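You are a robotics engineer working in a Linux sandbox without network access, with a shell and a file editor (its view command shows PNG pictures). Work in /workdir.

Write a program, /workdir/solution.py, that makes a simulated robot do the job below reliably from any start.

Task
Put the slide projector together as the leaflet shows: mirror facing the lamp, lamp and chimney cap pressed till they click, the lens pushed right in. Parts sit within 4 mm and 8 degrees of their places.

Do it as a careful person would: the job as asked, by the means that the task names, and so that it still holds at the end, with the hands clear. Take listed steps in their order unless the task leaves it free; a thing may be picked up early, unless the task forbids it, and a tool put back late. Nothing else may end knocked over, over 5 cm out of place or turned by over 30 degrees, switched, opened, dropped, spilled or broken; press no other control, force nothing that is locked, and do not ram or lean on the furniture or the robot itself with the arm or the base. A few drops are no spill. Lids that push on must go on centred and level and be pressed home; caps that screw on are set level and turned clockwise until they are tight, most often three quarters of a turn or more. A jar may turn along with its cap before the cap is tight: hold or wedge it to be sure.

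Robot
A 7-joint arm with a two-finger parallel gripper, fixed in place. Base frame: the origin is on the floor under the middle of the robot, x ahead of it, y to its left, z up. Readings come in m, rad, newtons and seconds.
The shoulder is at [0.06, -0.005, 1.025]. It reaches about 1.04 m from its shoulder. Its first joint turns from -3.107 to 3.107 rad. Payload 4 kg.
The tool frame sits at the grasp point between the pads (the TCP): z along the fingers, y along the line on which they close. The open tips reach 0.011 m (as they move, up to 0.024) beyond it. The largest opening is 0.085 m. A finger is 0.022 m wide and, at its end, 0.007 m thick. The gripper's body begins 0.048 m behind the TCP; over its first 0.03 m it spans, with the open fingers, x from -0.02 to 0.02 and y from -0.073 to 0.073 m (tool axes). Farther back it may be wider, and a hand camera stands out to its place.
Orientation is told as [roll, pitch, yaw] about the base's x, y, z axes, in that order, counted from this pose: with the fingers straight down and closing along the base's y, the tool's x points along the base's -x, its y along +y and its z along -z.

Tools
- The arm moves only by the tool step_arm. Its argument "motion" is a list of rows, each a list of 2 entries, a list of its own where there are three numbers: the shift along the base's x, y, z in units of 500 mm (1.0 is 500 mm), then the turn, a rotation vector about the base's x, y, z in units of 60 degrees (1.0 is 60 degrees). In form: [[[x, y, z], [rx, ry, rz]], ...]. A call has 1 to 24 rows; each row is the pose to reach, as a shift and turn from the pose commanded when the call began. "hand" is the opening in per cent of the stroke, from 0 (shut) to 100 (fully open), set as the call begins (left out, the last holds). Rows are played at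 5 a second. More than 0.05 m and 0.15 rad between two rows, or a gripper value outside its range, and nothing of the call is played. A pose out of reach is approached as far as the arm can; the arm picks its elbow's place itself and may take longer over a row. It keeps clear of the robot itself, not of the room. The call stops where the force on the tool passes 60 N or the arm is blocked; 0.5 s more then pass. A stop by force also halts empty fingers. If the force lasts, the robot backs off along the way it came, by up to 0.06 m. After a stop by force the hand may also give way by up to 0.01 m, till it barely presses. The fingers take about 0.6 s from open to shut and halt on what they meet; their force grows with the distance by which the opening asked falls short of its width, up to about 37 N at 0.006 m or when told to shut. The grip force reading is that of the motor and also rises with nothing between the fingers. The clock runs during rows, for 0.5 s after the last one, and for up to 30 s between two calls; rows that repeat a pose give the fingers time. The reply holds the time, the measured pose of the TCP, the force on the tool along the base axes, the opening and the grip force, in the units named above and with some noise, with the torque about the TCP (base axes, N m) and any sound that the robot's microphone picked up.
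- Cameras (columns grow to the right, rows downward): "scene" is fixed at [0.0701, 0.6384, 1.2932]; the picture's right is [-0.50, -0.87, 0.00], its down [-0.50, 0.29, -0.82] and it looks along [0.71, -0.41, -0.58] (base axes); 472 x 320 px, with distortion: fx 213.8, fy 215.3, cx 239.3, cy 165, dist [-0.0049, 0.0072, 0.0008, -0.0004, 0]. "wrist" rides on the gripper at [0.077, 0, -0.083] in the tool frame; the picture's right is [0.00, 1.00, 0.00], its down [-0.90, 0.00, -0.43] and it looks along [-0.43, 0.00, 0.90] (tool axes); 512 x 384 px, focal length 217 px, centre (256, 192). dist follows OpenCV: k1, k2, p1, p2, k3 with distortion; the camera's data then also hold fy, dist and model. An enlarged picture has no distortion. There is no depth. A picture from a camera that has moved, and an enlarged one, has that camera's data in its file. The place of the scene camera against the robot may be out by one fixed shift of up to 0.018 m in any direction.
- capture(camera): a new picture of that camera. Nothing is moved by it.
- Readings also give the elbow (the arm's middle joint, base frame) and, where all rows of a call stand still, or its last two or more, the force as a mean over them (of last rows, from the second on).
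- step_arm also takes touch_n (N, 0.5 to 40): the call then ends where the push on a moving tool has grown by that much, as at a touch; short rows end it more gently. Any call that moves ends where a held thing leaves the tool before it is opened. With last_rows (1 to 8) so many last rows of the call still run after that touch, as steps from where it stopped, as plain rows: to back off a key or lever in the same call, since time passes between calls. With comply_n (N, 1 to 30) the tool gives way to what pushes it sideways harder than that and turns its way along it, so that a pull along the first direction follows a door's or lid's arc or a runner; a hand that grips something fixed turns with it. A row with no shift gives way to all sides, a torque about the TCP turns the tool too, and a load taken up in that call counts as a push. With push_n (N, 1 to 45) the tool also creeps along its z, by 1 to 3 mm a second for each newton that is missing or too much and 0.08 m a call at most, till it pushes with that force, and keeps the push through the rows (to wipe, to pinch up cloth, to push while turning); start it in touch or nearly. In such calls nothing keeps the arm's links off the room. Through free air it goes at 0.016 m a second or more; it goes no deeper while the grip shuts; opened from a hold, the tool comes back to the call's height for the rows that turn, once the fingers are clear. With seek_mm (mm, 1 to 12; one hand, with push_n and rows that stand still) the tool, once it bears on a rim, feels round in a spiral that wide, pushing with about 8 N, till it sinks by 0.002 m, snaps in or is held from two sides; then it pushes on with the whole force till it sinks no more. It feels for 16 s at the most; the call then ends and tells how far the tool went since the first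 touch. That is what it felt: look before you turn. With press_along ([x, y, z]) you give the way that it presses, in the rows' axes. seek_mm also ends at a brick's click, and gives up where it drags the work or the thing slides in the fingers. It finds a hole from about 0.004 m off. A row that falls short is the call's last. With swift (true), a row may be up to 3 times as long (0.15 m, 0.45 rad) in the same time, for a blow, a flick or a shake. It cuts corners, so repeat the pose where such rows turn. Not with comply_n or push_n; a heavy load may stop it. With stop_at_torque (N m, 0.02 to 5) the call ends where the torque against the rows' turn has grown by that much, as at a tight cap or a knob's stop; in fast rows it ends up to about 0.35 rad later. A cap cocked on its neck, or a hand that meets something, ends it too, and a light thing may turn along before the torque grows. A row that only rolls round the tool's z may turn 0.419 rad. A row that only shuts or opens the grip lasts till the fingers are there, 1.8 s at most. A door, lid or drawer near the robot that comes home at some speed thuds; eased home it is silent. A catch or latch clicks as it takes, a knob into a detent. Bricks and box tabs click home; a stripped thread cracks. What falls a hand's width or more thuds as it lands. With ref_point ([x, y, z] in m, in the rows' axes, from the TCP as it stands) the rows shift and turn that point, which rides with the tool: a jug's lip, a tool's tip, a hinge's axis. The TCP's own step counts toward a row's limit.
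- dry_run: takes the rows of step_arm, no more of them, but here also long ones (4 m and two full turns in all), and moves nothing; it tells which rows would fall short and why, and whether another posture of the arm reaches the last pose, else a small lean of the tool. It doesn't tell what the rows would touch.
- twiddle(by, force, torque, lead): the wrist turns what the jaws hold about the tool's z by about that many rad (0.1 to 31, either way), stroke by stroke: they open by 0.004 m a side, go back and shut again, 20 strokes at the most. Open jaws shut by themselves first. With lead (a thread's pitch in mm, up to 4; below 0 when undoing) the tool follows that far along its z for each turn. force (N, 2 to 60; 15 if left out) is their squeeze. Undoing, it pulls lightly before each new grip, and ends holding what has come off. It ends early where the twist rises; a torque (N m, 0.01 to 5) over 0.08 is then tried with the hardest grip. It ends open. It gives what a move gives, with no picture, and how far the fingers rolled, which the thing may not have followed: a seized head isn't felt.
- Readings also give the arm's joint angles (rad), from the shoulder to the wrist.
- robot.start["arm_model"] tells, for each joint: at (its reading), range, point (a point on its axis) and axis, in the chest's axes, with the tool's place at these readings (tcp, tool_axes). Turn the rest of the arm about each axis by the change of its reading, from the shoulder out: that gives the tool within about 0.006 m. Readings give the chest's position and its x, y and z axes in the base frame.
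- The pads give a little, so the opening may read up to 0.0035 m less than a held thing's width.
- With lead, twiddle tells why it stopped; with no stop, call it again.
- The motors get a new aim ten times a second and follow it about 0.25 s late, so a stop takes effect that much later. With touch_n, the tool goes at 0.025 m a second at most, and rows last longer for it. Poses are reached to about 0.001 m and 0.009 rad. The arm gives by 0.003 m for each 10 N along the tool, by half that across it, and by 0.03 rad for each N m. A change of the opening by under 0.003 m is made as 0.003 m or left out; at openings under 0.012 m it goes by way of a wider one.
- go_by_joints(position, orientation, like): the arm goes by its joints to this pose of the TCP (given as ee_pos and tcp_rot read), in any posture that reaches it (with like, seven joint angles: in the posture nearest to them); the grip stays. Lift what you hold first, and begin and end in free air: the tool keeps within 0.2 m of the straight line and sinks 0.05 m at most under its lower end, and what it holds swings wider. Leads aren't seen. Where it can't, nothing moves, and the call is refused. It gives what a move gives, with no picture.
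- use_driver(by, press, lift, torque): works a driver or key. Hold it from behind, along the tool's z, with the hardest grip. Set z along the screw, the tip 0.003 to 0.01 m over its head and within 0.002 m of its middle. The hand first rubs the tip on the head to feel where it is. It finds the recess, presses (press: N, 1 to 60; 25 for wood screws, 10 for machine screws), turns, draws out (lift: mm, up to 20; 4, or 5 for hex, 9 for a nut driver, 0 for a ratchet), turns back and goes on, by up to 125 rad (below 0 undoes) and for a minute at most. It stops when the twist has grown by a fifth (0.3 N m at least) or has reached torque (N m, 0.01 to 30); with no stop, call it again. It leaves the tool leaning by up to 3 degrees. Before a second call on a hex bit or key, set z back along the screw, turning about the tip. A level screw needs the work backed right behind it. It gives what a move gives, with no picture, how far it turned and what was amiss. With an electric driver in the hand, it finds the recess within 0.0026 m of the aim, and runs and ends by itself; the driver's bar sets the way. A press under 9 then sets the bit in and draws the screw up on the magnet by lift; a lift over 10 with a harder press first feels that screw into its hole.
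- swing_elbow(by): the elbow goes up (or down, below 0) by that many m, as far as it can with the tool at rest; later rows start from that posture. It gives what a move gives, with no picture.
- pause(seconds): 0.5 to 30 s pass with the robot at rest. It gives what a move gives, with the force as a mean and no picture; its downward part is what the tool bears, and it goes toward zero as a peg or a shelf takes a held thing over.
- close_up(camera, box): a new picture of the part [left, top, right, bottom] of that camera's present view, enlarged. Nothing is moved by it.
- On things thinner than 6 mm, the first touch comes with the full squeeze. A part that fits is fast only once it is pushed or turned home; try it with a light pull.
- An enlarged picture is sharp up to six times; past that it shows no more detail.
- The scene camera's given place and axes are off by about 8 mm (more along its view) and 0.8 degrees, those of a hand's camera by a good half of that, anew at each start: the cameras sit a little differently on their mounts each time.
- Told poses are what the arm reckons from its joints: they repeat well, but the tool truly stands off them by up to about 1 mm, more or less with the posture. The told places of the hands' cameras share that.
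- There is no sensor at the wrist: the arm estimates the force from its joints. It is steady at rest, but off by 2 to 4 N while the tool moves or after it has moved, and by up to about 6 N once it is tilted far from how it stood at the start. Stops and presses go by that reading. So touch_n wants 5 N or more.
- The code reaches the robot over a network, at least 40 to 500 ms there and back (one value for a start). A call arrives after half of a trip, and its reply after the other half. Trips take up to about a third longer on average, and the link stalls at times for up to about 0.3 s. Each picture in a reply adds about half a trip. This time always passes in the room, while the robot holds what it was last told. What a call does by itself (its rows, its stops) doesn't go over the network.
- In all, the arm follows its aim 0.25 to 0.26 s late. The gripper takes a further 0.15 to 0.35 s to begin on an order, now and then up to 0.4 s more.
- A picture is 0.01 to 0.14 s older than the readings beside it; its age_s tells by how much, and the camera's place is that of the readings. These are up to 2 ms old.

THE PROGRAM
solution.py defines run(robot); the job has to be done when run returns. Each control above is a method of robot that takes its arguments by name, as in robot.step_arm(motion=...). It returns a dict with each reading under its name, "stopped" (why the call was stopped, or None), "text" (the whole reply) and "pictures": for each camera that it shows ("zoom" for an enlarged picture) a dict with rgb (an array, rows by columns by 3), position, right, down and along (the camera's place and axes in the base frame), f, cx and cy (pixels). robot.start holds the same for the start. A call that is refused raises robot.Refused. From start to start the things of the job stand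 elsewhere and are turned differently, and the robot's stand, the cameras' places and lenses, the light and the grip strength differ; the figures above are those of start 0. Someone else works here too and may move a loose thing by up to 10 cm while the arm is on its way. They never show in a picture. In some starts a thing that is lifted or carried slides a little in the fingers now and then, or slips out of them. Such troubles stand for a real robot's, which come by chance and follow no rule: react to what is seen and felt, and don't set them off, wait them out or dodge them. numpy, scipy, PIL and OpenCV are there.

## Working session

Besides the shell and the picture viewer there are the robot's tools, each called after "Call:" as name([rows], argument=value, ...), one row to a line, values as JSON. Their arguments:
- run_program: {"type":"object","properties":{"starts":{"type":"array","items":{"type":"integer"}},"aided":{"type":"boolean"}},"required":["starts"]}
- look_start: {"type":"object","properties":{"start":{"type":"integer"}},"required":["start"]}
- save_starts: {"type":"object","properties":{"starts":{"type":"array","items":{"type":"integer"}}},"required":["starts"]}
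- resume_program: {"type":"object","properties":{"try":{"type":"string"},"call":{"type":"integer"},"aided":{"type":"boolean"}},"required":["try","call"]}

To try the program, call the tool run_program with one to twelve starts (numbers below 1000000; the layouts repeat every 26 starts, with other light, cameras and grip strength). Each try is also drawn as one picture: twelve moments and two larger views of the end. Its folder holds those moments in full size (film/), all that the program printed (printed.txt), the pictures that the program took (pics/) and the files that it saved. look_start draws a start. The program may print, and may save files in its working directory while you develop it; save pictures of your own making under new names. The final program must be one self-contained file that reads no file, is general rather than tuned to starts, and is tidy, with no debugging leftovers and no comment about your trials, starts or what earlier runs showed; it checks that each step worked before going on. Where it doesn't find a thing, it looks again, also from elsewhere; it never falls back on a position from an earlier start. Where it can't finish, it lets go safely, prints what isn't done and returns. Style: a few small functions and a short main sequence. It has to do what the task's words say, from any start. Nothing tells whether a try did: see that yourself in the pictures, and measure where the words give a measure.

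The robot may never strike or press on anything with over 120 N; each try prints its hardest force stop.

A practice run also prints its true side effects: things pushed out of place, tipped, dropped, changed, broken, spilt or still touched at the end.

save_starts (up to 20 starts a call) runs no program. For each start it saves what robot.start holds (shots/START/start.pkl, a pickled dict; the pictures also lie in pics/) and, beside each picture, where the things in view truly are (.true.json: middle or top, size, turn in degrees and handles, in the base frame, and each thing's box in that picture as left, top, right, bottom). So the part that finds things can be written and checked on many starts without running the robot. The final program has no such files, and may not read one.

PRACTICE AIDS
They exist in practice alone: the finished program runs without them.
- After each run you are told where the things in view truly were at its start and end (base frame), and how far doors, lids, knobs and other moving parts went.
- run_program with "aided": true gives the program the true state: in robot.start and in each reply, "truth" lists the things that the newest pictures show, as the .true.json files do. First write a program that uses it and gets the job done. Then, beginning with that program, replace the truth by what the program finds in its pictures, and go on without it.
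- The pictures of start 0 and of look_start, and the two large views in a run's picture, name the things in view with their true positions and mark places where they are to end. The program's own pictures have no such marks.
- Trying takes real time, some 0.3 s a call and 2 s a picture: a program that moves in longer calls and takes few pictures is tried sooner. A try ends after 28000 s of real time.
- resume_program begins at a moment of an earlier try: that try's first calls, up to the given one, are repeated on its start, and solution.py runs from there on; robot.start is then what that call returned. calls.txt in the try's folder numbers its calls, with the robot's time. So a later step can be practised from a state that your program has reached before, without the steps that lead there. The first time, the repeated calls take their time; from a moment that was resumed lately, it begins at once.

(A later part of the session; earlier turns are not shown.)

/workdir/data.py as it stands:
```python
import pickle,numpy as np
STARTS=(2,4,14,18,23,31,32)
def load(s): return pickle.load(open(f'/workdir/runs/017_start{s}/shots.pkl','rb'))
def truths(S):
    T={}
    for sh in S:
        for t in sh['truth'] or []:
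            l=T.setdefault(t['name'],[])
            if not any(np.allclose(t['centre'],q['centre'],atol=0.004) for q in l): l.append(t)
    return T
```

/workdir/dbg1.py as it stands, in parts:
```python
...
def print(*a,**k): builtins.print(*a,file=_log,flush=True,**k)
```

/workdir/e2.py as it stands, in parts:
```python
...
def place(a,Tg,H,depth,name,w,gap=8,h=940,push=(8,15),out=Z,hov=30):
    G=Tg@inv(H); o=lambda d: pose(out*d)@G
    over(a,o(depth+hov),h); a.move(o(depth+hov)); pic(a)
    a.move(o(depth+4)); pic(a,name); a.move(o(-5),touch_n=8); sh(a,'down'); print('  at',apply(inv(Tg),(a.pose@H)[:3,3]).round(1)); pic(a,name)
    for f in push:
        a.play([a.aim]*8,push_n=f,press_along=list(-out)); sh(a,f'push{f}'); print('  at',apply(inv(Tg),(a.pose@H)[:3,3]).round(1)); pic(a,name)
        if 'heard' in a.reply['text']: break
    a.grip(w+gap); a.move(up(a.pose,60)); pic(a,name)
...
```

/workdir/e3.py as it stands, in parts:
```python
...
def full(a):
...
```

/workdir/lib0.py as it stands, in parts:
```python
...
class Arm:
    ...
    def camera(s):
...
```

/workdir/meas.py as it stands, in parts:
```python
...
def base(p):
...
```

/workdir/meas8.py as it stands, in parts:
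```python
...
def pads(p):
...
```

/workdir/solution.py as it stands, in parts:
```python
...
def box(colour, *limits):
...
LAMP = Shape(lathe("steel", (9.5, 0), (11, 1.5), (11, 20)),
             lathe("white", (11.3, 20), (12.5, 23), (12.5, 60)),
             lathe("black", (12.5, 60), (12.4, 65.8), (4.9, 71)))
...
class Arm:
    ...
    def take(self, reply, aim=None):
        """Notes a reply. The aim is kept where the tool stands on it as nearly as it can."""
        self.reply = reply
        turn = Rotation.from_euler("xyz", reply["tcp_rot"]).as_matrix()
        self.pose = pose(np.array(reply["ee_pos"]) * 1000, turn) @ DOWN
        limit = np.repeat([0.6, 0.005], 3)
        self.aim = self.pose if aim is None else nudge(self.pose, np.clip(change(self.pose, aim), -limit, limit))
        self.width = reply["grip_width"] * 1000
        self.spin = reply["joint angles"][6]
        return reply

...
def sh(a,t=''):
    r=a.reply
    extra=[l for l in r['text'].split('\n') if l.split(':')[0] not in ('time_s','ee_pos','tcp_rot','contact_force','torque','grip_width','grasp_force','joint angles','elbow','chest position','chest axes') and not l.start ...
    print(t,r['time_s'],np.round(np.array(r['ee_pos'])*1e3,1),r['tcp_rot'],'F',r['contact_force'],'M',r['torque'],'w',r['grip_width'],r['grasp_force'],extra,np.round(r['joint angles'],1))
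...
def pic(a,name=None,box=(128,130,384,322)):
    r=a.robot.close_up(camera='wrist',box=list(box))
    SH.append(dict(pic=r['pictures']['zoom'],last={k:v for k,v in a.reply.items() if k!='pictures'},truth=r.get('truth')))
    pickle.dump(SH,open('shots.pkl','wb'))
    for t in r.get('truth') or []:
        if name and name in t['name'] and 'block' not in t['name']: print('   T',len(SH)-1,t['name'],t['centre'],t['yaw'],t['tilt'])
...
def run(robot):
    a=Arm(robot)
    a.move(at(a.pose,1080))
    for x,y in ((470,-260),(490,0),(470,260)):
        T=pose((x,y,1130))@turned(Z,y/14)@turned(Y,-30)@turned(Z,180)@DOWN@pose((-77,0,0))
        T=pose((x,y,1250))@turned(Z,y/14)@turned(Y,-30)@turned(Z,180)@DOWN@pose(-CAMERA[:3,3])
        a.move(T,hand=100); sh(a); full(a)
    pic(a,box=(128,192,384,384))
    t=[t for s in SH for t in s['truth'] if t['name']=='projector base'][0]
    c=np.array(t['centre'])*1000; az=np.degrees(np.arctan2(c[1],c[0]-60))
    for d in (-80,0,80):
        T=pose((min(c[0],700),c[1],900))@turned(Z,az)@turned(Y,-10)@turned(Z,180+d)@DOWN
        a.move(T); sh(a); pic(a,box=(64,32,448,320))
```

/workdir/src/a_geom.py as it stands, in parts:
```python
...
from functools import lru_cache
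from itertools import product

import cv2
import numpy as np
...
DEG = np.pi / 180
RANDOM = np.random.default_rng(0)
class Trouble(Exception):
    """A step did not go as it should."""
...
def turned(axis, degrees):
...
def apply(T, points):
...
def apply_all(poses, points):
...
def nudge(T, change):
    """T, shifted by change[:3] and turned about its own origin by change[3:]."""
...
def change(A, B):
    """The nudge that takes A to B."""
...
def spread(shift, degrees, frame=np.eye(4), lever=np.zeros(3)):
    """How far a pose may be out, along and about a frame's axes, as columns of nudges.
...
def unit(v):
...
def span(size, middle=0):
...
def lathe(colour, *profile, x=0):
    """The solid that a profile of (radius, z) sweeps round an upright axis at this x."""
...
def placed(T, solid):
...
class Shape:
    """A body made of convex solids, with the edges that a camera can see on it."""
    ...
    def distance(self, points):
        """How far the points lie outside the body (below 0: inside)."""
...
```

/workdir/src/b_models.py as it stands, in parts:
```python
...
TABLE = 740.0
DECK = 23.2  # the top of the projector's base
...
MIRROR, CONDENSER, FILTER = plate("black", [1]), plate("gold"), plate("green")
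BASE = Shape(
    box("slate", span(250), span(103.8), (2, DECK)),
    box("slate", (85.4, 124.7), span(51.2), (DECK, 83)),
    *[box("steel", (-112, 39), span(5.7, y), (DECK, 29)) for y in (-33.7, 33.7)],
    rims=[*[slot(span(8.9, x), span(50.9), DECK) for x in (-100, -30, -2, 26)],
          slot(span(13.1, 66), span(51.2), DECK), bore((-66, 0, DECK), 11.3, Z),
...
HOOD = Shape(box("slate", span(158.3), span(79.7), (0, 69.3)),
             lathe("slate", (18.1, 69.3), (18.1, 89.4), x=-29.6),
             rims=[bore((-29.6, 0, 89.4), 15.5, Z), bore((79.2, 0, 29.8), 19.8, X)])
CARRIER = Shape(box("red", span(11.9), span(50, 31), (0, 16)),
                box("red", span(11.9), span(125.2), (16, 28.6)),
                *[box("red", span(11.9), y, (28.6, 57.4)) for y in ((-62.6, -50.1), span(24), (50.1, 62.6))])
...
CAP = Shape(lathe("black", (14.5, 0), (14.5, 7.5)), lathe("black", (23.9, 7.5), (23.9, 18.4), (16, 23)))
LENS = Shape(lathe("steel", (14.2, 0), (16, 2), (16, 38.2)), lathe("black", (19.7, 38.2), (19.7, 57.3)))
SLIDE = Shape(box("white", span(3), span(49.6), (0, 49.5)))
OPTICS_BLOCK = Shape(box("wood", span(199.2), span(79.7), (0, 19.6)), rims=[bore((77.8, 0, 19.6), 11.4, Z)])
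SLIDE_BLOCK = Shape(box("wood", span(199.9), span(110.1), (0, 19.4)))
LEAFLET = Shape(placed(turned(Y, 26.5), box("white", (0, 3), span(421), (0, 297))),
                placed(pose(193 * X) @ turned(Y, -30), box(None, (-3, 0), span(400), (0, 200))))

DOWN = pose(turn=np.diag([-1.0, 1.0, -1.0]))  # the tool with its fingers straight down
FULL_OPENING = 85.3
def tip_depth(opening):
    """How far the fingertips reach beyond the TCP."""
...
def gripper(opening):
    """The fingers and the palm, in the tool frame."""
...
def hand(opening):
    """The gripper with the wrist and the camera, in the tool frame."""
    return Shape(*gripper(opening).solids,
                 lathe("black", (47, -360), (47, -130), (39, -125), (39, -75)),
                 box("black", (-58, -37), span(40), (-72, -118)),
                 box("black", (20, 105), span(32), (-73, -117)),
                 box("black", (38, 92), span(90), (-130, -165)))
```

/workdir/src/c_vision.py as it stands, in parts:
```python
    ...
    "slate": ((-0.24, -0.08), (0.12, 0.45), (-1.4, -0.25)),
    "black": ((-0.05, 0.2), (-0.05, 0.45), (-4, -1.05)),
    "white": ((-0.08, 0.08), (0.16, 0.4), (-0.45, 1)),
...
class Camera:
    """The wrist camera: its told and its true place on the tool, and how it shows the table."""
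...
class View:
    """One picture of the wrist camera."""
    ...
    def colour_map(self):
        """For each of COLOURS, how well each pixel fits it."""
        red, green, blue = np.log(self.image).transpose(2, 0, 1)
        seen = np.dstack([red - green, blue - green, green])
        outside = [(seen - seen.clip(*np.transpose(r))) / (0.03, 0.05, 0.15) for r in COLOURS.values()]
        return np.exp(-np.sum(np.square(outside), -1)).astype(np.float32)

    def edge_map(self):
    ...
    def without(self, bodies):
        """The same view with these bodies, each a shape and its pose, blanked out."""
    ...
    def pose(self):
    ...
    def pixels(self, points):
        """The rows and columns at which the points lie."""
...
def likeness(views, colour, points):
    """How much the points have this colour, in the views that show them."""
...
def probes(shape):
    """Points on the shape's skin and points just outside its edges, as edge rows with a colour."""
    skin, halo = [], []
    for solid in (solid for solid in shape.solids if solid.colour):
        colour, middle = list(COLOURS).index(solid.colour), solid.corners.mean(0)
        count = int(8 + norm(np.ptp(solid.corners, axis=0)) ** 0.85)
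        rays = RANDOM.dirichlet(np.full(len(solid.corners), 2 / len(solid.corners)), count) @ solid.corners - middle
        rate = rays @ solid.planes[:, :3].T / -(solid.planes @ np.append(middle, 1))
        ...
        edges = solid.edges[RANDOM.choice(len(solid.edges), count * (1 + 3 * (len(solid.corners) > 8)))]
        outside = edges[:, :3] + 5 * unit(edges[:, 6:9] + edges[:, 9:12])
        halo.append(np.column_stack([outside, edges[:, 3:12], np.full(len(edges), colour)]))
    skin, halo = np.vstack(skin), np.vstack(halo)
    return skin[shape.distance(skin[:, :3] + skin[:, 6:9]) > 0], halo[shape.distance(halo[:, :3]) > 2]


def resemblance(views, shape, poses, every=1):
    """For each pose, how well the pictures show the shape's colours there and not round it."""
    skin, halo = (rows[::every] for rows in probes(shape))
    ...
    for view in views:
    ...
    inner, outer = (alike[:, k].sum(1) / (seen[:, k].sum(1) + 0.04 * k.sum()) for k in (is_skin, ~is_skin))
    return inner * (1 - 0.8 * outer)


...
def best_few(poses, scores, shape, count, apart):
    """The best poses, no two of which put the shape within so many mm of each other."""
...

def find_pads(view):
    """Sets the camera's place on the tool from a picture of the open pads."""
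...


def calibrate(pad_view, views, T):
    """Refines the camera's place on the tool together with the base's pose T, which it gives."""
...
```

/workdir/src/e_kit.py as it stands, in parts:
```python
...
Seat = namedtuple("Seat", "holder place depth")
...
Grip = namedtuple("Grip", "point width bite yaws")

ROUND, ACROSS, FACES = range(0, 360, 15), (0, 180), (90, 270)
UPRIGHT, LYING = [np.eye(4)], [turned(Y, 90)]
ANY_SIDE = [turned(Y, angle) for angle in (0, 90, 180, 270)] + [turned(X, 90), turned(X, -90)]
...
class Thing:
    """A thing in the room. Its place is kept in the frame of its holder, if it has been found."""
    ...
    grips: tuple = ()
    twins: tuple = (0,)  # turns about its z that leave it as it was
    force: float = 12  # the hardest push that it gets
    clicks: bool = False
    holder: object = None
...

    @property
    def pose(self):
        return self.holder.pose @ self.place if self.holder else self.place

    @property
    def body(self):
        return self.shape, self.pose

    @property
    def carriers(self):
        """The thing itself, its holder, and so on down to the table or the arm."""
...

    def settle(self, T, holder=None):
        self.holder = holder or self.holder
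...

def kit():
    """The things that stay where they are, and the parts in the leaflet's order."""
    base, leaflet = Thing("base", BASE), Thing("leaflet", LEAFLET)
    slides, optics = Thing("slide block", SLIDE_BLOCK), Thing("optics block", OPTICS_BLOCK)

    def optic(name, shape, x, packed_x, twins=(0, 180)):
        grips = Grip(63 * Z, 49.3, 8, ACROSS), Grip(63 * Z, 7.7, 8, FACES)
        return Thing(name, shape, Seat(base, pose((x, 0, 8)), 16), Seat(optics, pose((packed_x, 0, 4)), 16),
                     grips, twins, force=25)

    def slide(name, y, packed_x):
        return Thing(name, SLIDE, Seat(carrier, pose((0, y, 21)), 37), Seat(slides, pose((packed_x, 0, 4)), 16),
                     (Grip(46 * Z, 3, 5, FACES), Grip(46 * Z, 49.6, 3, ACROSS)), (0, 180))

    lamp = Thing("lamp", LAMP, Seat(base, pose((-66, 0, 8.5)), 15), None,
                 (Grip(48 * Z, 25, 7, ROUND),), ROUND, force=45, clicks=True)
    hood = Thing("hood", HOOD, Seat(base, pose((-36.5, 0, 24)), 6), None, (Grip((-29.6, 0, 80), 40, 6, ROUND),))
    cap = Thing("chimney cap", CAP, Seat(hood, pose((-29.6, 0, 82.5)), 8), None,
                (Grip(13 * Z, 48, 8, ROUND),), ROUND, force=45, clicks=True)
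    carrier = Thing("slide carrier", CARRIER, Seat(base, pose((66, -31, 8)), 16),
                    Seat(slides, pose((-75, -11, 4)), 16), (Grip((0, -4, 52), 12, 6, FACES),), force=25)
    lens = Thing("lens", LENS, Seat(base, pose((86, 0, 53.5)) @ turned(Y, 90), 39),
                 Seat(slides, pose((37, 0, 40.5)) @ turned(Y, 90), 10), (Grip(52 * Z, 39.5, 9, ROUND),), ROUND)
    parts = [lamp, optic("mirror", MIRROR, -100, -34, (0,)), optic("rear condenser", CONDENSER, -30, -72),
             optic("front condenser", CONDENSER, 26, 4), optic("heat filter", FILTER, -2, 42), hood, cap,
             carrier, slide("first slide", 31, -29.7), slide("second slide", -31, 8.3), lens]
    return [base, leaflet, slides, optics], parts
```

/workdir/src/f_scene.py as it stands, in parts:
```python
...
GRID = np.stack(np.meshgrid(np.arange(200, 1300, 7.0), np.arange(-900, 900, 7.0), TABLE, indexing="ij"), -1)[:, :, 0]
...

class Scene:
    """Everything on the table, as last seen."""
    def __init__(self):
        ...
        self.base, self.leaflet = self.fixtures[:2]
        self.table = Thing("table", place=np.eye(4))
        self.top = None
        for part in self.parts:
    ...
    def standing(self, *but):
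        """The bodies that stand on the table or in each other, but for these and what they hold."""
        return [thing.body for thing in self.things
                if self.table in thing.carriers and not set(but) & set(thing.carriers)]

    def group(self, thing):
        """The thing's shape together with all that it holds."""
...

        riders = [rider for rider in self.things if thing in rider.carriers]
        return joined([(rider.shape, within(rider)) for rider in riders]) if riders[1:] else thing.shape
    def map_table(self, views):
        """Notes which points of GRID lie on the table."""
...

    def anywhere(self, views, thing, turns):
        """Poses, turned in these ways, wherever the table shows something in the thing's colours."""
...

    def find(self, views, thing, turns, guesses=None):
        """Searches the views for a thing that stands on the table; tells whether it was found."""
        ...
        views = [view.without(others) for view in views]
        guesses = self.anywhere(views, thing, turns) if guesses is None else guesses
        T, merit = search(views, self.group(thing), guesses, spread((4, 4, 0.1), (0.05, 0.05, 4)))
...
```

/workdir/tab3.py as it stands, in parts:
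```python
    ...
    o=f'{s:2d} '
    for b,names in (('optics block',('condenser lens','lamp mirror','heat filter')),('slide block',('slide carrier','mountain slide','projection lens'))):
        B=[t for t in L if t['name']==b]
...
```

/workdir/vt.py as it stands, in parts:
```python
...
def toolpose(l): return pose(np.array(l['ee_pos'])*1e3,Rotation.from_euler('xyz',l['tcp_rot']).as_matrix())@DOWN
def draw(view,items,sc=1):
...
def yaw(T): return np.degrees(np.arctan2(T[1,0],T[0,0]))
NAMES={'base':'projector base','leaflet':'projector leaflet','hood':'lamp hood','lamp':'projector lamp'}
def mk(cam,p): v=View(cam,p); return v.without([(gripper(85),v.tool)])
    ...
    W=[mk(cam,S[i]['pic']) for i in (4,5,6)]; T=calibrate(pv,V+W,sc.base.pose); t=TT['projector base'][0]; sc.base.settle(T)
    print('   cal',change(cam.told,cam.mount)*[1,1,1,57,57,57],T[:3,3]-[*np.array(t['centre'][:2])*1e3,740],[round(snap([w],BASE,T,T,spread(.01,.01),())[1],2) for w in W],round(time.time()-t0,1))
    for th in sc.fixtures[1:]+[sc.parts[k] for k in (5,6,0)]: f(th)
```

View /workdir/m1.png

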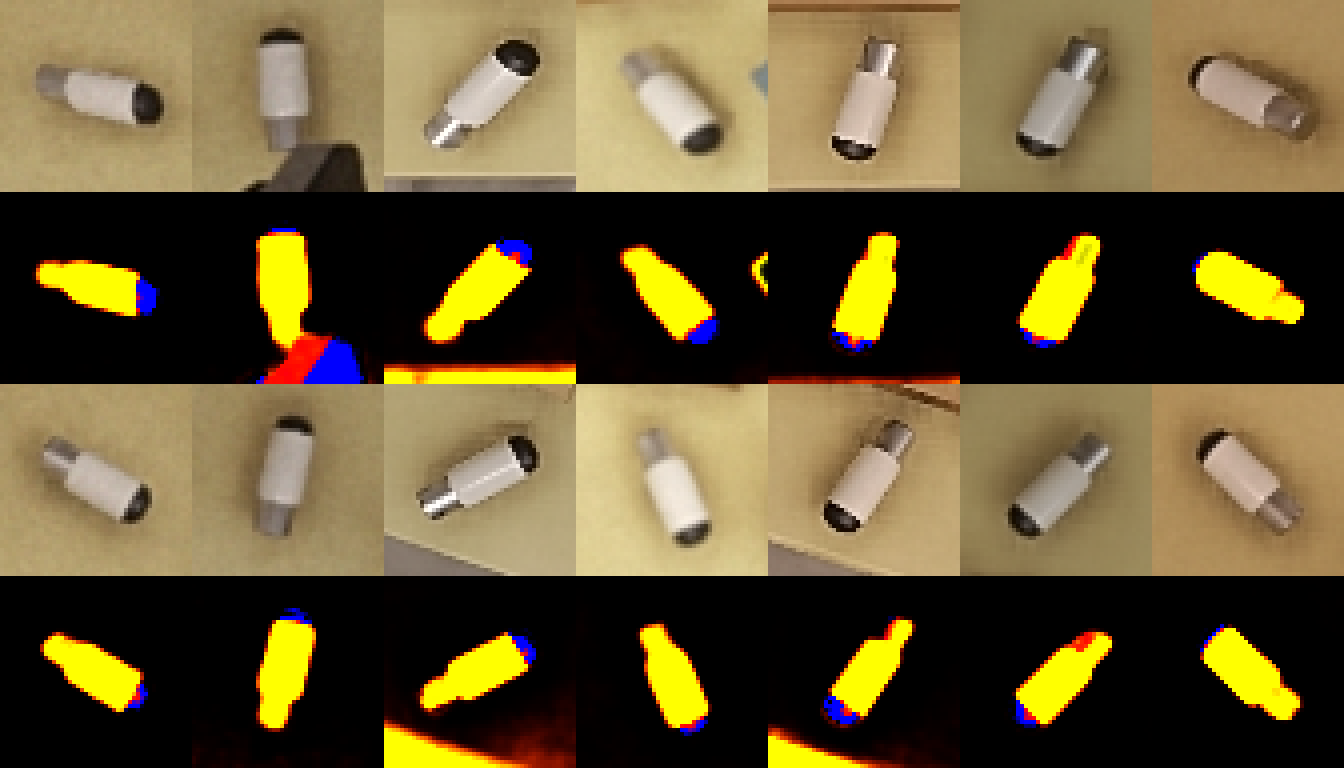

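```bash
cd /workdir; python3 - <<'E'
p='/workdir/src/c_vision.py'; s=open(p).read()
s=s.replace('''        outside = edges[:, :3] + 5 * unit(edges[:, 6:9] + edges[:, 9:12])
        halo.append(np.column_stack([outside, edges[:, 3:12], np.full(len(edges), colour)]))
''','''        outside = edges[:, :3] + 7 * unit(edges[:, 6:9] + edges[:, 9:12])
        halo.append(np.column_stack([outside, edges[:, 3:12], np.zeros(len(edges))]))
''')
s=s.replace("halo[shape.distance(halo[:, :3]) > 2]","halo[shape.distance(halo[:, :3]) > 4]")
s=s.replace("return inner * (1 - 0.8 * outer)","return inner * (0.1 + 0.9 * outer)")
s=s.replace("how well the pictures show the shape's colours there and not round it","how well the pictures show the shape's colours there and the table round it")
s=s.replace('''(1.2, -0.05, 0.2)''','')
s=s.replace('"black": ((-0.05, 0.2), (-0.05, 0.45), (-4, -1.05)),','"black": ((-0.05, 0.2), (-0.1, 0.45), (-4, -0.9)),')
open(p,'w').write(s)
p='/workdir/src/b_models.py'; s=open(p).read()
s=s.replace('''LEAFLET = Shape(placed(turned(Y, 26.5), box("white", (0, 3), span(421), (0, 297))),
                placed(pose(193 * X) @ turned(Y, -30), box(None, (-3, 0), span(400), (0, 200))))''','''LEAFLET = Shape(placed(turned(Y, 26.5), box("white", (0, 3), span(421), (0, 297))))''')
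open(p,'w').write(s)
p='/workdir/src/f_scene.py'; s=open(p).read()
a=s.index("    def anywhere"); b=s.index("    def find")
s=s[:a]+'''    def anywhere(self, views, shape, turns):
        """Poses of the shape, turned in these ways, wherever the table is not seen to be bare."""
        every = 1 + int(norm(shape.high - shape.low) // 150)
        spots, guesses = GRID[::every, ::every][self.top[::every, ::every] > 0], []
        for rest in (resting(shape, turn) for turn in turns):
            middles = spots + apply(rest, shape.middle)
            bare = np.min([likeness(views, "table", middles + 12 * side) for side in (0, X, Y)], 0)
            shifts = np.zeros((np.sum(bare < 0.5), 4, 4))
            shifts[:, :3, 3] = spots[bare < 0.5]
            guesses += [turned(Z, yaw) @ rest + shifts for yaw in ROUND]
        return np.concatenate(guesses)

'''+s[b:]
s=s.replace("self.anywhere(views, thing, turns)","self.anywhere(views, thing.shape, turns)")
open(p,'w').write(s)
E
sed -i 's/np.array(t\[.centre.\]\[:2\])\*1e3,round((yaw/np.array(t["centre"][:2])*1e3,round((yaw/; s/\[round(snap(\[w\],BASE,T,T,spread(.01,.01),())\[1\],2) for w in W\]/np.array([snap([w],BASE,T,T,spread(.01,.01),())[1] for w in W])/' vt.py
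(python3 vt.py 2 4 14 18 > o1.txt 2>&1 &  python3 vt.py 23 32 31 > o2.txt 2>&1; wait); cat o1.txt o2.txt
```

```text
2 pads [ 4.19  1.99 -2.38  0.05  0.01 -0.03] 0.3
   base             0.42 [ 1.76 -0.82] -0.2 1.3
   leaflet          0.35 [-23.52  13.03] 89.8 0.7
   cal [ 4.37  0.98 -4.3   0.05 -0.04 -0.25] [-0.67 -1.01  1.25] [0.64 0.45 0.59] 2.9
   leaflet          0.59 [-25.05   2.12] 90.0 0.8
   slide block      0.37 [-0.6  -0.41] 0.1 1.9
   optics block     0.4 [0.1  0.87] 0.1 1.2
   hood             0.51 [1.55 0.6 ] 0.3 0.9
   chimney cap      0.36 [ 0.64 -1.55] 50.1 1.7
   lamp             0.34 [0.98 0.32] -165.3 2.2
4 pads [-6.43  1.89 -8.04  0.   -0.01 -0.03] 0.2
   base             0.3 [3.37 2.36] -0.5 1.5
   leaflet          0.27 [-24.58   2.32] 90.1 0.8
   cal [-5.89  1.38 -7.46 -0.07 -0.42 -0.41] [-0.01  1.   -0.58] [0.71 0.66 0.64] 2.9
   leaflet          0.24 [-31.86   3.46] 91.8 0.8
   slide block      0.29 [0.52 1.21] 0.2 2.1
   optics block     0.4 [0.02 0.8 ] 0.1 1.3
   hood             0.46 [-0.38  1.37] -0.1 1.2
   chimney cap      0.32 [0.59 1.09] -9.0 1.9
   lamp             0.41 [-0.28  0.72] -151.5 2.2
14 pads [ 0.73  3.14 -9.03 -0.01 -0.02  0.02] 0.2
   base             0.43 [4.8  1.54] 0.7 1.2
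   leaflet          0.55 [-18.29   4.8 ] 90.4 0.7
   cal [ 1.79  3.77 -8.7  -0.06 -0.55  0.21] [1.33 0.5  0.94] [0.72 0.69 0.77] 2.8
   leaflet          0.63 [-23.51   3.85] 90.3 0.7
   slide block      0.37 [ 1.62 -0.02] 0.1 1.9
   optics block     0.44 [1.67 1.4 ] 0.2 1.2
   hood             0.51 [1.9  1.98] -0.3 0.8
   chimney cap      0.36 [1.18 0.  ] -83.5 1.5
   lamp             0.14 1.9
18 pads [ 0.78  2.16 -1.29 -0.01  0.03  0.01] 0.2
   base             0.3 [-3.5   0.53] -0.2 1.2
   leaflet          0.53 [-33.18   5.2 ] 89.8 0.8
   cal [ 0.12  3.11 -1.39 -0.01  0.5  -0.01] [-0.89  0.2  -1.29] [0.67 0.66 0.6 ] 2.9
   leaflet          0.66 [-27.34   3.78] 89.8 0.8
   slide block      0.26 [-0.11  0.64] 0.5 1.7
   optics block     0.41 [-0.96 -0.71] -0.0 1.1
   hood             0.44 [-1.71 -0.58] -0.6 0.7
   chimney cap      0.29 [-1.19  0.14] -48.7 1.4
   lamp             0.29 [-0.22 -1.09] -154.5 1.7
23 pads [-0.35 -3.49  1.07 -0.01  0.01  0.04] 0.3
   base             0.3 [0.32 0.49] 0.8 1.3
   leaflet          0.25 [-140.93  -56.07] -89.0 0.7
   cal [-0.23 -2.02  1.13  0.08 -0.08  0.76] [-0.31 -0.03 -1.08] [0.7  0.72 0.8 ] 2.8
   leaflet          0.51 [-151.99  -50.81] -90.0 0.7
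   slide block      0.41 [-0.56 -0.28] -0.3 1.7
   optics block     0.47 [-0.38  0.2 ] -0.3 1.2
   hood             0.47 [-1.34 -1.24] -0.3 0.7
   chimney cap      0.43 [-0.53 -0.11] -178.1 1.3
   lamp             0.42 [-0.37 -0.4 ] 11.0 1.7
32 pads [-6.26 -0.83  8.14  0.    0.01 -0.  ] 0.2
   base             0.39 [-0.63 -1.53] -0.4 1.4
   leaflet          0.59 [-28.22   0.45] 89.7 0.7
   cal [-6.56 -0.22  7.91  0.04  0.19 -0.01] [ 0.09 -1.55 -0.56] [0.73 0.61 0.7 ] 3.0
   leaflet          0.6 [-26.34   0.05] 89.8 0.7
   slide block      0.33 [ 0.31 -0.45] 0.5 2.0
   optics block     0.37 [ 1.28 -0.26] -0.2 1.4
   hood             0.47 [ 0.78 -1.78] -0.2 0.9
   chimney cap      0.37 [ 0.31 -1.23] -46.4 1.6
   lamp             0.13 2.2
31 pads [-3.02  1.35  2.95  0.02  0.02 -0.03] 0.2
   base             0.28 [-3.41 -0.81] -0.1 1.3
   leaflet          0.39 [-32.37  -5.68] 89.3 0.8
   cal [-3.56  1.7   2.21  0.06  0.49 -0.26] [ 0.02 -1.28  0.24] [0.61 0.64 0.65] 2.9
   leaflet          0.34 [-23.01 -40.97] 89.6 0.7
   slide block      0.35 [-0.52 -1.21] -0.2 1.7
   optics block     0.39 [ 1.8 -1.1] 0.1 1.1
   hood             0.46 [ 1.85 -1.7 ] 0.2 0.8
   chimney cap      0.35 [ 0.18 -1.43] -88.6 1.4
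   lamp             0.35 [ 1.31 -1.99] -154.7 1.7
```

```bash
cd /workdir; cat > t1.py <<'E'
from vt import *
for s in (14,32):
    S=load(s); TT=truths(S); cam=Camera([S[i]['pic'] for i in range(3)],toolpose(S[2]['last']))
    pv=View(cam,S[3]['pic']); find_pads(pv)
    V=[mk(cam,S[i]['pic']) for i in range(3)]; sc=Scene(); sc.map_table(V)
    sc.find(V,sc.base,UPRIGHT); W=[mk(cam,S[i]['pic']) for i in (4,5,6)]; sc.base.settle(calibrate(pv,V+W,sc.base.pose))
    for th in sc.fixtures[1:]+sc.parts[5:7]: sc.find(V,th,UPRIGHT)
    V=[v.without(sc.standing()) for v in V]
    t=TT['projector lamp'][0]; c=np.array(t['centre'])*1e3; print(t)
    G=sc.anywhere(V,LAMP,LYING); r=resemblance(V,LAMP,G,7); d=norm(apply_all(G,[LAMP.middle])[:,0]-c,axis=1); print(len(G),np.sort(d)[0],r[d<8].max(),np.sort(r)[-1500])
    G=G[np.argsort(-r)[:1500]]; fr=spread((4, 4, 0.1), (0.05, 0.05, 4))
    for T in best_few(G,resemblance(V,LAMP,G),LAMP,8,25):
        r0=resemblance(V,LAMP,T[None])
        T,a=fit(V,LAMP,T,fr,(),1); print(apply(T,LAMP.middle)-c,T[:3,2],r0,a,resemblance(V,LAMP,T[None]))
    cv2.imwrite(f'm{s}.png',np.hstack([np.hstack([draw(v,[]) *v.clear[...,None]]) for v in V]))
E
python3 t1.py
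```

```text
{'name': 'projector lamp', 'centre': [0.422, 0.351, 0.753], 'size': [0.025, 0.025, 0.071], 'yaw': -134.0, 'tilt': 90, 'foot_top_z': [0.736, 0.769]}
148464 2.8722813232690143 0.5161604594040907 0.2988986079748081
[  64.59 -690.99   -0.5 ] [ 0.97 -0.26  0.  ] [0.52] 0.013670536416469746 [0.52]
[  44.58 -676.99   -0.5 ] [ 0.71 -0.71 -0.  ] [0.52] 0.0020120118356048594 [0.52]
[  37.91 -675.34   -0.5 ] [0.95 0.31 0.  ] [0.48] 0.006665311775397634 [0.5]
[  51.61 -649.83   -0.5 ] [0.87 0.49 0.  ] [0.48] 0.0020395152660229207 [0.48]
[  51.   -705.02   -0.5 ] [0.97 0.26 0.  ] [0.48] 0.00018732348612643631 [0.48]
[-5.54  7.74 -0.51] [-0.7   0.71 -0.  ] [0.48] 0.3362874772924231 [0.43]
[  45.35 -698.3    -0.5 ] [0.72 0.7  0.  ] [0.47] 0.005870771914916849 [0.47]
[  51.5  -670.15   -0.5 ] [ 0.97 -0.26 -0.  ] [0.47] 0.0006477321662562974 [0.46]
{'name': 'projector lamp', 'centre': [0.617, 0.276, 0.753], 'size': [0.025, 0.025, 0.071], 'yaw': 153.0, 'tilt': 90, 'foot_top_z': [0.736, 0.769]}
145032 3.0413812651491097 0.6945349769195122 0.28941826068969595
[-204.78 -666.77   -0.5 ] [0.67 0.75 0.  ] [0.56] 0.010145874527197549 [0.35]
[-165.   -664.99   -0.5 ] [ 0.87  0.5  -0.  ] [0.56] 0.00011086432467335828 [0.56]
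[-179.  -679.    -0.5] [0.5  0.87 0.  ] [0.55] 0.0 [0.55]
[-170.6  -658.38   -0.5 ] [ 1. -0. -0.] [0.53] 0.007013638866121843 [0.52]
[-177.32 -644.44   -0.5 ] [ 0.87 -0.5  -0.  ] [0.53] 0.004666398755128982 [0.51]
[-211.48 -637.34   -0.5 ] [0.66 0.75 0.  ] [0.52] 0.02378681151250535 [0.3]
[-207.02 -646.63   -0.5 ] [ 0.97 -0.24  0.  ] [0.52] 0.0834845467214315 [0.43]
[-164.92 -657.6    -0.5 ] [ 0.5   0.87 -0.  ] [0.52] 0.001139179005573454 [0.52]
```

```bash
cd /workdir; python3 - <<'E'
p='/workdir/src/c_vision.py'; s=open(p).read()
s=s.replace('''        return np.exp(-np.sum(np.square(outside), -1)).astype(np.float32)
''','''        fits = np.exp(-np.sum(np.square(outside), -1), dtype=np.float32)
        fits[1:] *= 1 - fits[0]
        return fits
''')
open(p,'w').write(s)
E
(python3 vt.py 2 4 14 18 > o1.txt 2>&1 &  python3 vt.py 23 32 31 > o2.txt 2>&1; wait); cat o1.txt o2.txt | grep -v "cal\|pads" | sort -k1,2 | cut -c1-70
```

```text
   base             0.26 [-4.17  1.84] -0.7 1.2
   base             0.28 [-3.41 -0.81] -0.1 1.4
   base             0.3 [0.32 0.49] 0.8 1.4
   base             0.3 [3.52 2.23] -0.5 1.5
   base             0.4 [-0.79 -1.54] -0.4 1.3
   base             0.41 [ 1.76 -0.82] -0.2 1.4
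   base             0.43 [4.8  1.54] 0.7 1.5
   chimney cap      0.29 [-0.95  0.05] -48.7 1.2
   chimney cap      0.32 [0.58 1.11] -9.0 1.7
   chimney cap      0.35 [ 0.18 -1.43] -88.6 1.9
   chimney cap      0.36 [ 0.64 -1.55] 50.1 1.6
   chimney cap      0.36 [1.18 0.  ] -83.5 1.6
   chimney cap      0.38 [ 0.29 -1.28] -46.4 1.5
   chimney cap      0.43 [-0.53 -0.11] -178.1 1.3
   hood             0.43 [-1.67 -0.52] -0.5 0.7
   hood             0.46 [ 1.85 -1.7 ] 0.2 1.1
   hood             0.46 [-0.42  1.37] -0.1 0.9
   hood             0.46 [-1.34 -1.24] -0.3 0.7
   hood             0.47 [ 0.78 -1.78] -0.2 0.8
   hood             0.5 [1.58 0.66] 0.4 0.8
   hood             0.51 [1.9  1.98] -0.3 0.9
   lamp             0.18 2.0
   lamp             0.25 [ 0.19 -0.86] -122.6 1.6
   lamp             0.28 [1.16 0.46] 140.7 1.9
   lamp             0.33 [ 1.33 -1.99] -167.6 2.3
   lamp             0.37 [-0.23  0.77] -30.8 2.3
   lamp             0.39 [0.77 0.39] 110.4 2.0
   lamp             0.4 [-0.43 -0.46] 120.5 1.7
   leaflet          0.25 [-140.93  -56.07] -89.0 0.7
   leaflet          0.26 [-24.58   2.32] 90.1 0.8
   leaflet          0.34 [-30.21  32.85] 89.6 0.7
   leaflet          0.38 [-32.51  -5.76] 89.2 0.8
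   leaflet          0.48 [-151.71  -50.73] -90.0 0.8
   leaflet          0.51 [-33.06   4.97] 89.8 0.8
   leaflet          0.52 [-24.48  -0.02] 89.9 0.7
   leaflet          0.52 [-26.5    2.01] 89.6 0.7
   leaflet          0.53 [-18.29   4.8 ] 90.4 0.8
   leaflet          0.57 [-28.05   0.27] 89.8 0.8
   leaflet          0.59 [-25.21   2.33] 90.0 0.8
   leaflet          0.59 [-26.15  -0.13] 89.8 0.8
   leaflet          0.61 [-23.57   3.92] 90.3 0.8
   leaflet          0.65 [-26.97   3.89] 89.8 0.7
   optics block     0.36 [ 1.19 -0.39] -0.3 1.2
   optics block     0.38 [ 1.8  -1.07] 0.1 1.2
   optics block     0.39 [0.02 0.77] 0.1 1.2
   optics block     0.39 [0.21 1.06] 0.1 1.1
   optics block     0.4 [-0.97 -0.65] -0.0 1.0
   optics block     0.43 [1.71 1.27] 0.2 1.4
   optics block     0.46 [-0.39  0.2 ] -0.3 1.1
   slide block      0.24 [-0.01  0.86] 0.6 1.6
   slide block      0.28 [0.63 1.24] 0.1 2.1
   slide block      0.32 [ 0.29 -0.41] 0.5 1.9
   slide block      0.34 [-0.52 -1.22] -0.2 1.9
   slide block      0.35 [ 1.64 -0.04] 0.1 2.2
   slide block      0.35 [-0.61 -0.35] 0.1 1.9
   slide block      0.39 [-0.58 -0.27] -0.3 1.7
```

```bash
cd /workdir; cat > src/d_arm.py <<'E'


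# ---------------------------------------------------------------- moving the arm

SHOULDER, UPPER_ARM, FOREARM, HAND = np.array([60, 0, 1025.0]), 420.8, 314.3, 309.5


def joints(T):
    """The elbow's and the three wrist angles for these tool poses, with the elbow up."""
    wrist = T[..., :3, 3] - HAND * T[..., :3, 2] - SHOULDER
    bend = (norm(wrist, axis=-1) ** 2 - UPPER_ARM ** 2 - FOREARM ** 2) / (2 * UPPER_ARM * FOREARM)
    elbow = np.arccos(np.clip(bend, -1, 1))
    drop = np.arctan2(UPPER_ARM * np.sin(elbow), FOREARM + UPPER_ARM * np.cos(elbow))[..., None]
    side = unit(np.cross(Z, wrist))
    fore = np.cos(drop) * unit(wrist) + np.sin(drop) * np.cross(side, unit(wrist))
    M = np.stack([np.cross(side, fore), side, fore], -2) @ T[..., :3, :3]
    return (elbow, np.arctan2(M[..., 1, 2], M[..., 0, 2]), np.arccos(np.clip(M[..., 2, 2], -1, 1)),
            np.arctan2(M[..., 2, 1], M[..., 2, 0]))


def slack(T):
    """How far (rad) the arm stays from the limits of its reach; below 0 it is out of reach."""
    elbow, roll, pitch, spin = joints(T)
    return np.min([elbow - 0.3, 2.4 - elbow, 2.4 - abs(roll), pitch - 0.3, 1.95 - pitch, 3 - abs(spin)], 0)


def azimuth(point):
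    """The direction from the shoulder to the point, in degrees."""
    return np.arctan2(point[1] - SHOULDER[1], point[0] - SHOULDER[0]) / DEG


def lean_and_yaw(T):
    """The tool's lean from straight down (a rotation vector), and its yaw before leaning."""
    axis = np.cross(-Z, T[:3, 2])
    lean = unit(axis) * np.arctan2(norm(axis), -T[2, 2])
    upright = pose(turn=-lean) @ T @ DOWN
    return lean, np.arctan2(upright[1, 0], upright[0, 0])


def glide(A, B, stride):
    """The poses that lead from A to B, turning the way round that the last joint allows."""
    (lean_a, yaw_a), (lean_b, yaw_b) = lean_and_yaw(A), lean_and_yaw(B)
    shift = B[:3, 3] - A[:3, 3]

    def poses(turn):
        count = max(norm(shift), 280 * (norm(lean_b - lean_a) + abs(turn))) / stride
        return np.array([pose(A[:3, 3] + t * shift, lean_a + t * (lean_b - lean_a))
                         @ pose(turn=(yaw_a + t * turn) * Z) @ DOWN
                         for t in np.linspace(0, 1, int(count) + 2)])

    turn = (yaw_b - yaw_a + np.pi) % (2 * np.pi) - np.pi
    spins = joints(poses(turn))[3]
    return poses(turn + spins[-1] - np.unwrap(spins)[-1])[1:]


def path(poses, stride):
    return np.concatenate([glide(A, B, stride) for A, B in zip(poses, poses[1:])])


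class Arm:
    """The robot, in mm and pose matrices."""

    def __init__(self, robot):
        self.robot, self.clicks = robot, 0
        self.note(robot.start)

    def note(self, reply, aim=None):
        """Notes a reply. The aim is kept where the tool stands on it as nearly as it can."""
        self.reply, self.width = reply, reply["grip_width"] * 1000
        self.clicks += "snap" in str(reply.get("heard"))
        turn = Rotation.from_euler("xyz", reply["tcp_rot"]).as_matrix()
        self.pose = pose(np.array(reply["ee_pos"]) * 1000, turn) @ DOWN
        limit = np.repeat([0.6, 0.005], 3)
        self.aim = self.pose if aim is None else nudge(self.pose, np.clip(change(self.pose, aim), -limit, limit))

    def play(self, poses, **options):
        """Plays one call's rows; tells whether it ran to its end."""
        rows = [change(self.aim, T) for T in poses]
        motion = [[list(row[:3] / 500), list(row[3:] / (60 * DEG))] for row in rows]
        self.note(self.robot.step_arm(motion=motion, **options), poses[-1])
        if "out of reach" in self.reply["text"]:
            raise Trouble("a pose was out of reach")
        return not self.reply["stopped"]

    def reach(self, *goals, stride=40, **options):
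        """Goes through the goals in straight lines; tells whether it got there unstopped."""
        rows = [*path([self.aim, *goals], stride), goals[-1]]
        return all(self.play(part, **options) for part in np.array_split(rows, (len(rows) + 19) // 20))

    def move(self, *goals, **options):
        if not self.reach(*goals, **options):
            raise Trouble(f"the arm stopped: {self.reply['stopped']}")

    def grip(self, opening):
        self.play([self.aim] * 2, hand=float(np.clip(opening / FULL_OPENING * 100, 0, 100)))

    def push(self, direction, force, rows=8, **options):
        self.play([self.aim] * rows, push_n=force, press_along=list(direction), **options)

    def swing_to(self, T):
        """Goes to a pose high over the table by the joints, into the posture with the elbow up."""
        elbow, roll, pitch, spin = map(float, joints(T))
        like = [azimuth(T[:3, 3] - HAND * T[:3, 2]) * DEG, 0.3, 0, elbow, roll, pitch, spin]
        orientation = Rotation.from_matrix((T @ DOWN)[:3, :3]).as_euler("xyz")
        self.note(self.robot.go_by_joints(position=list(T[:3, 3] / 1000), orientation=list(orientation), like=like))

    def raise_elbow(self):
        """Brings the elbow back up if it has sunk to one side."""
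        side = unit(np.cross(Z, self.pose[:3, 3] - HAND * self.pose[:3, 2] - SHOULDER))
        if abs(side @ (np.array(self.reply["elbow"]) * 1000 - SHOULDER)) > 70:
            self.note(self.robot.swing_elbow(by=0.2), self.aim)
E
python3 - <<'E'
p='/workdir/src/b_models.py'; s=open(p).read()
s=s.replace('''    """The gripper with the wrist and the camera, in the tool frame."""''','''    """The gripper, and the wrist and the camera with room to spare, in the tool frame."""''')
a=s.index('                 lathe("black", (47, -360)')
s=s[:a]+'''                 lathe("black", (57, -370), (57, -125), (47, -75)),
                 box("black", (-64, -37), span(50), (-66, -124)),
                 box("black", (20, 115), span(50), (-63, -125)),
                 box("black", (38, 102), span(105), (-120, -175)))
'''
open(p,'w').write(s)
p='/workdir/src/e_kit.py'; s=open(p).read()
a=s.index("def kit():")
s=s[:a]+'''def kit():
    """The things that stay where they are, and the parts in the leaflet's order."""
    base, leaflet = Thing("base", BASE), Thing("leaflet", LEAFLET)
    slides, optics = Thing("slide block", SLIDE_BLOCK), Thing("optics block", OPTICS_BLOCK)

    def optic(name, shape, x, packed_x, twins=(0, 180)):
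        return Thing(name, shape, Seat(base, pose((x, 0, 8)), 16), Seat(optics, pose((packed_x, 0, 4)), 16),
                     (Grip((0, 0, 63), 49.3, 8, ACROSS), Grip((0, 0, 63), 7.7, 8, FACES)), (0, 0, 70.3), 30, twins)

    def slide(name, y, packed_x):
        return Thing(name, SLIDE, Seat(carrier, pose((0, y, 21)), 37), Seat(slides, pose((packed_x, 0, 4)), 16),
                     (Grip((0, 0, 46), 3, 5, FACES), Grip((0, 0, 46), 49.6, 3, ACROSS)), (0, 0, 49.5), 12, (0, 180))

    lamp = Thing("lamp", LAMP, Seat(base, pose((-66, 0, 8.5)), 15), None,
                 (Grip((0, 0, 48), 25, 7, ROUND),), (0, 0, 71), 45, ROUND, clicks=True)
    hood = Thing("hood", HOOD, Seat(base, pose((-36.5, 0, 24)), 6), None,
                 (Grip((-29.6, 0, 80), 40, 6, FACES), Grip((-29.6, 0, 80), 40, 6, ROUND)), (8, 0, 69.3), 20)
    cap = Thing("chimney cap", CAP, Seat(hood, pose((-29.6, 0, 82.5)), 8), None,
                (Grip((0, 0, 13), 48, 8, ROUND),), (0, 0, 23), 45, ROUND, clicks=True)
    carrier = Thing("slide carrier", CARRIER, Seat(base, pose((66, -31, 8)), 16), Seat(slides, pose((-75, -11, 4)), 16),
                    (Grip((0, -4, 52), 12, 6, FACES),), (0, 31, 28.6), 30)
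    lens = Thing("lens", LENS, Seat(base, pose((86, 0, 53.5)) @ turned(Y, 90), 39),
                 Seat(slides, pose((37, 0, 40.5)) @ turned(Y, 90), 10),
                 (Grip((0, 0, 52), 39.5, 9, ROUND),), (0, 0, 57.3), 10, ROUND)
    parts = [lamp, optic("mirror", MIRROR, -100, -34, (0,)), optic("rear condenser", CONDENSER, -30, -72),
             optic("front condenser", CONDENSER, 26, 4), optic("heat filter", FILTER, -2, 42), hood, cap,
             carrier, slide("first slide", 31, -29.7), slide("second slide", -31, 8.3), lens]
    return [base, leaflet, slides, optics], parts
'''
s=s.replace('''    twins: tuple = (0,)  # turns about its z that leave it as it was
    force: float = 12  # the hardest push that it gets
''','''    crown: tuple = None  # where it is pressed
    force: float = 0  # the hardest push that it gets
    twins: tuple = (0,)  # the turns about its z that leave it as it was
''')
s=s.replace("ROUND, ACROSS, FACES = range(0, 360, 15), (0, 180), (90, 270)","ROUND, ACROSS, FACES = tuple(range(0, 360, 15)), (0, 180), (90, 270)")
s=s.replace('''    def settle(self''','''    @property
    def misfit(self):
        """How far the part is from its home: across its seat and out of it (mm), and in degrees."""
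        offset = inv(self.home.holder.pose @ self.home.place) @ self.pose
        shift = apply(offset, self.shape.middle) - self.shape.middle
        turns = [norm(change(turned(Z, twin), offset)[3:]) for twin in self.twins]
        angle = np.arccos(min(offset[2, 2], 1)) if self.twins == ROUND else min(turns)
        return norm(shift[:2]), shift[2], angle / DEG

    def settle(self''')
open(p,'w').write(s)

p='/workdir/src/f_scene.py'; s=open(p).read()
a=s.index("    def find(")
s=s[:a]+'''    def find(self, views, thing, turns=()):
        """Searches the views for a thing on the table, turned in these ways or else where it was."""
        views = [view.without(self.standing(thing)) for view in views]
        guesses = self.anywhere(views, thing.shape, turns) if turns else thing.pose[None]
        T, merit = search(views, self.group(thing), guesses, spread((4, 4, 0.1), (0.05, 0.05, 4)))
        if merit > 0.15:
            thing.settle(T, self.table)
        return merit > 0.15

    def update(self, views):
        """Finds again whatever has moved or is missing; gives the things that were not found."""
        for thing in self.things:
            if thing.holder is self.table and in_sight(views, *thing.body) and not self.find(views, thing):
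                thing.holder = None
        for turns in UPRIGHT, ANY_SIDE:
            for thing in sorted(self.things, key=lambda thing: -norm(thing.shape.high - thing.shape.low)):
                if not thing.holder and (thing.home or turns is UPRIGHT):
                    self.find(views, thing, LYING if thing.shape is LAMP and turns is UPRIGHT else turns)
        return [thing for thing in self.things if not thing.holder]

    def track(self, view, thing):
        """Corrects the place of a thing, and of what it stands in, from a close view."""
        root = thing.carriers[-3]
        others = [other.body for other in self.things if root not in other.carriers and other.carriers[-2].holder is None and other.holder]
        T, agreement = fit([view], self.group(root), root.pose, spread((2.5, 2.5, 0.02), (0.02, 0.02, 1.5)), others)
        if agreement < 0.35:
            raise Trouble(f"the {root.name} is not where it was")
        root.settle(T)
        if thing is not root:
            self.refine(view, thing, spread((0.4, 0.4, 0.1), (0.5, 0.5, 0.5)))

    def refine(self, view, thing, freedom):
        """Corrects the place of a part in its holder."""
        others = [other.body for other in self.things if other is not thing and other.carriers[-1]]
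        T, agreement = fit([view], thing.shape, thing.pose, freedom, others)
        if agreement < 0.25:
            raise Trouble(f"the {thing.name} is not where it should be")
        thing.settle(T)
'''
s=s.replace('''        root = thing.carriers[-3]
        others = [other.body for other in self.things if root not in other.carriers and other.carriers[-2].holder is None and other.holder]
''','''        root = thing.carriers[-2]
        others = [other.body for other in self.things if other.carriers[-1] and root not in other.carriers]
''')
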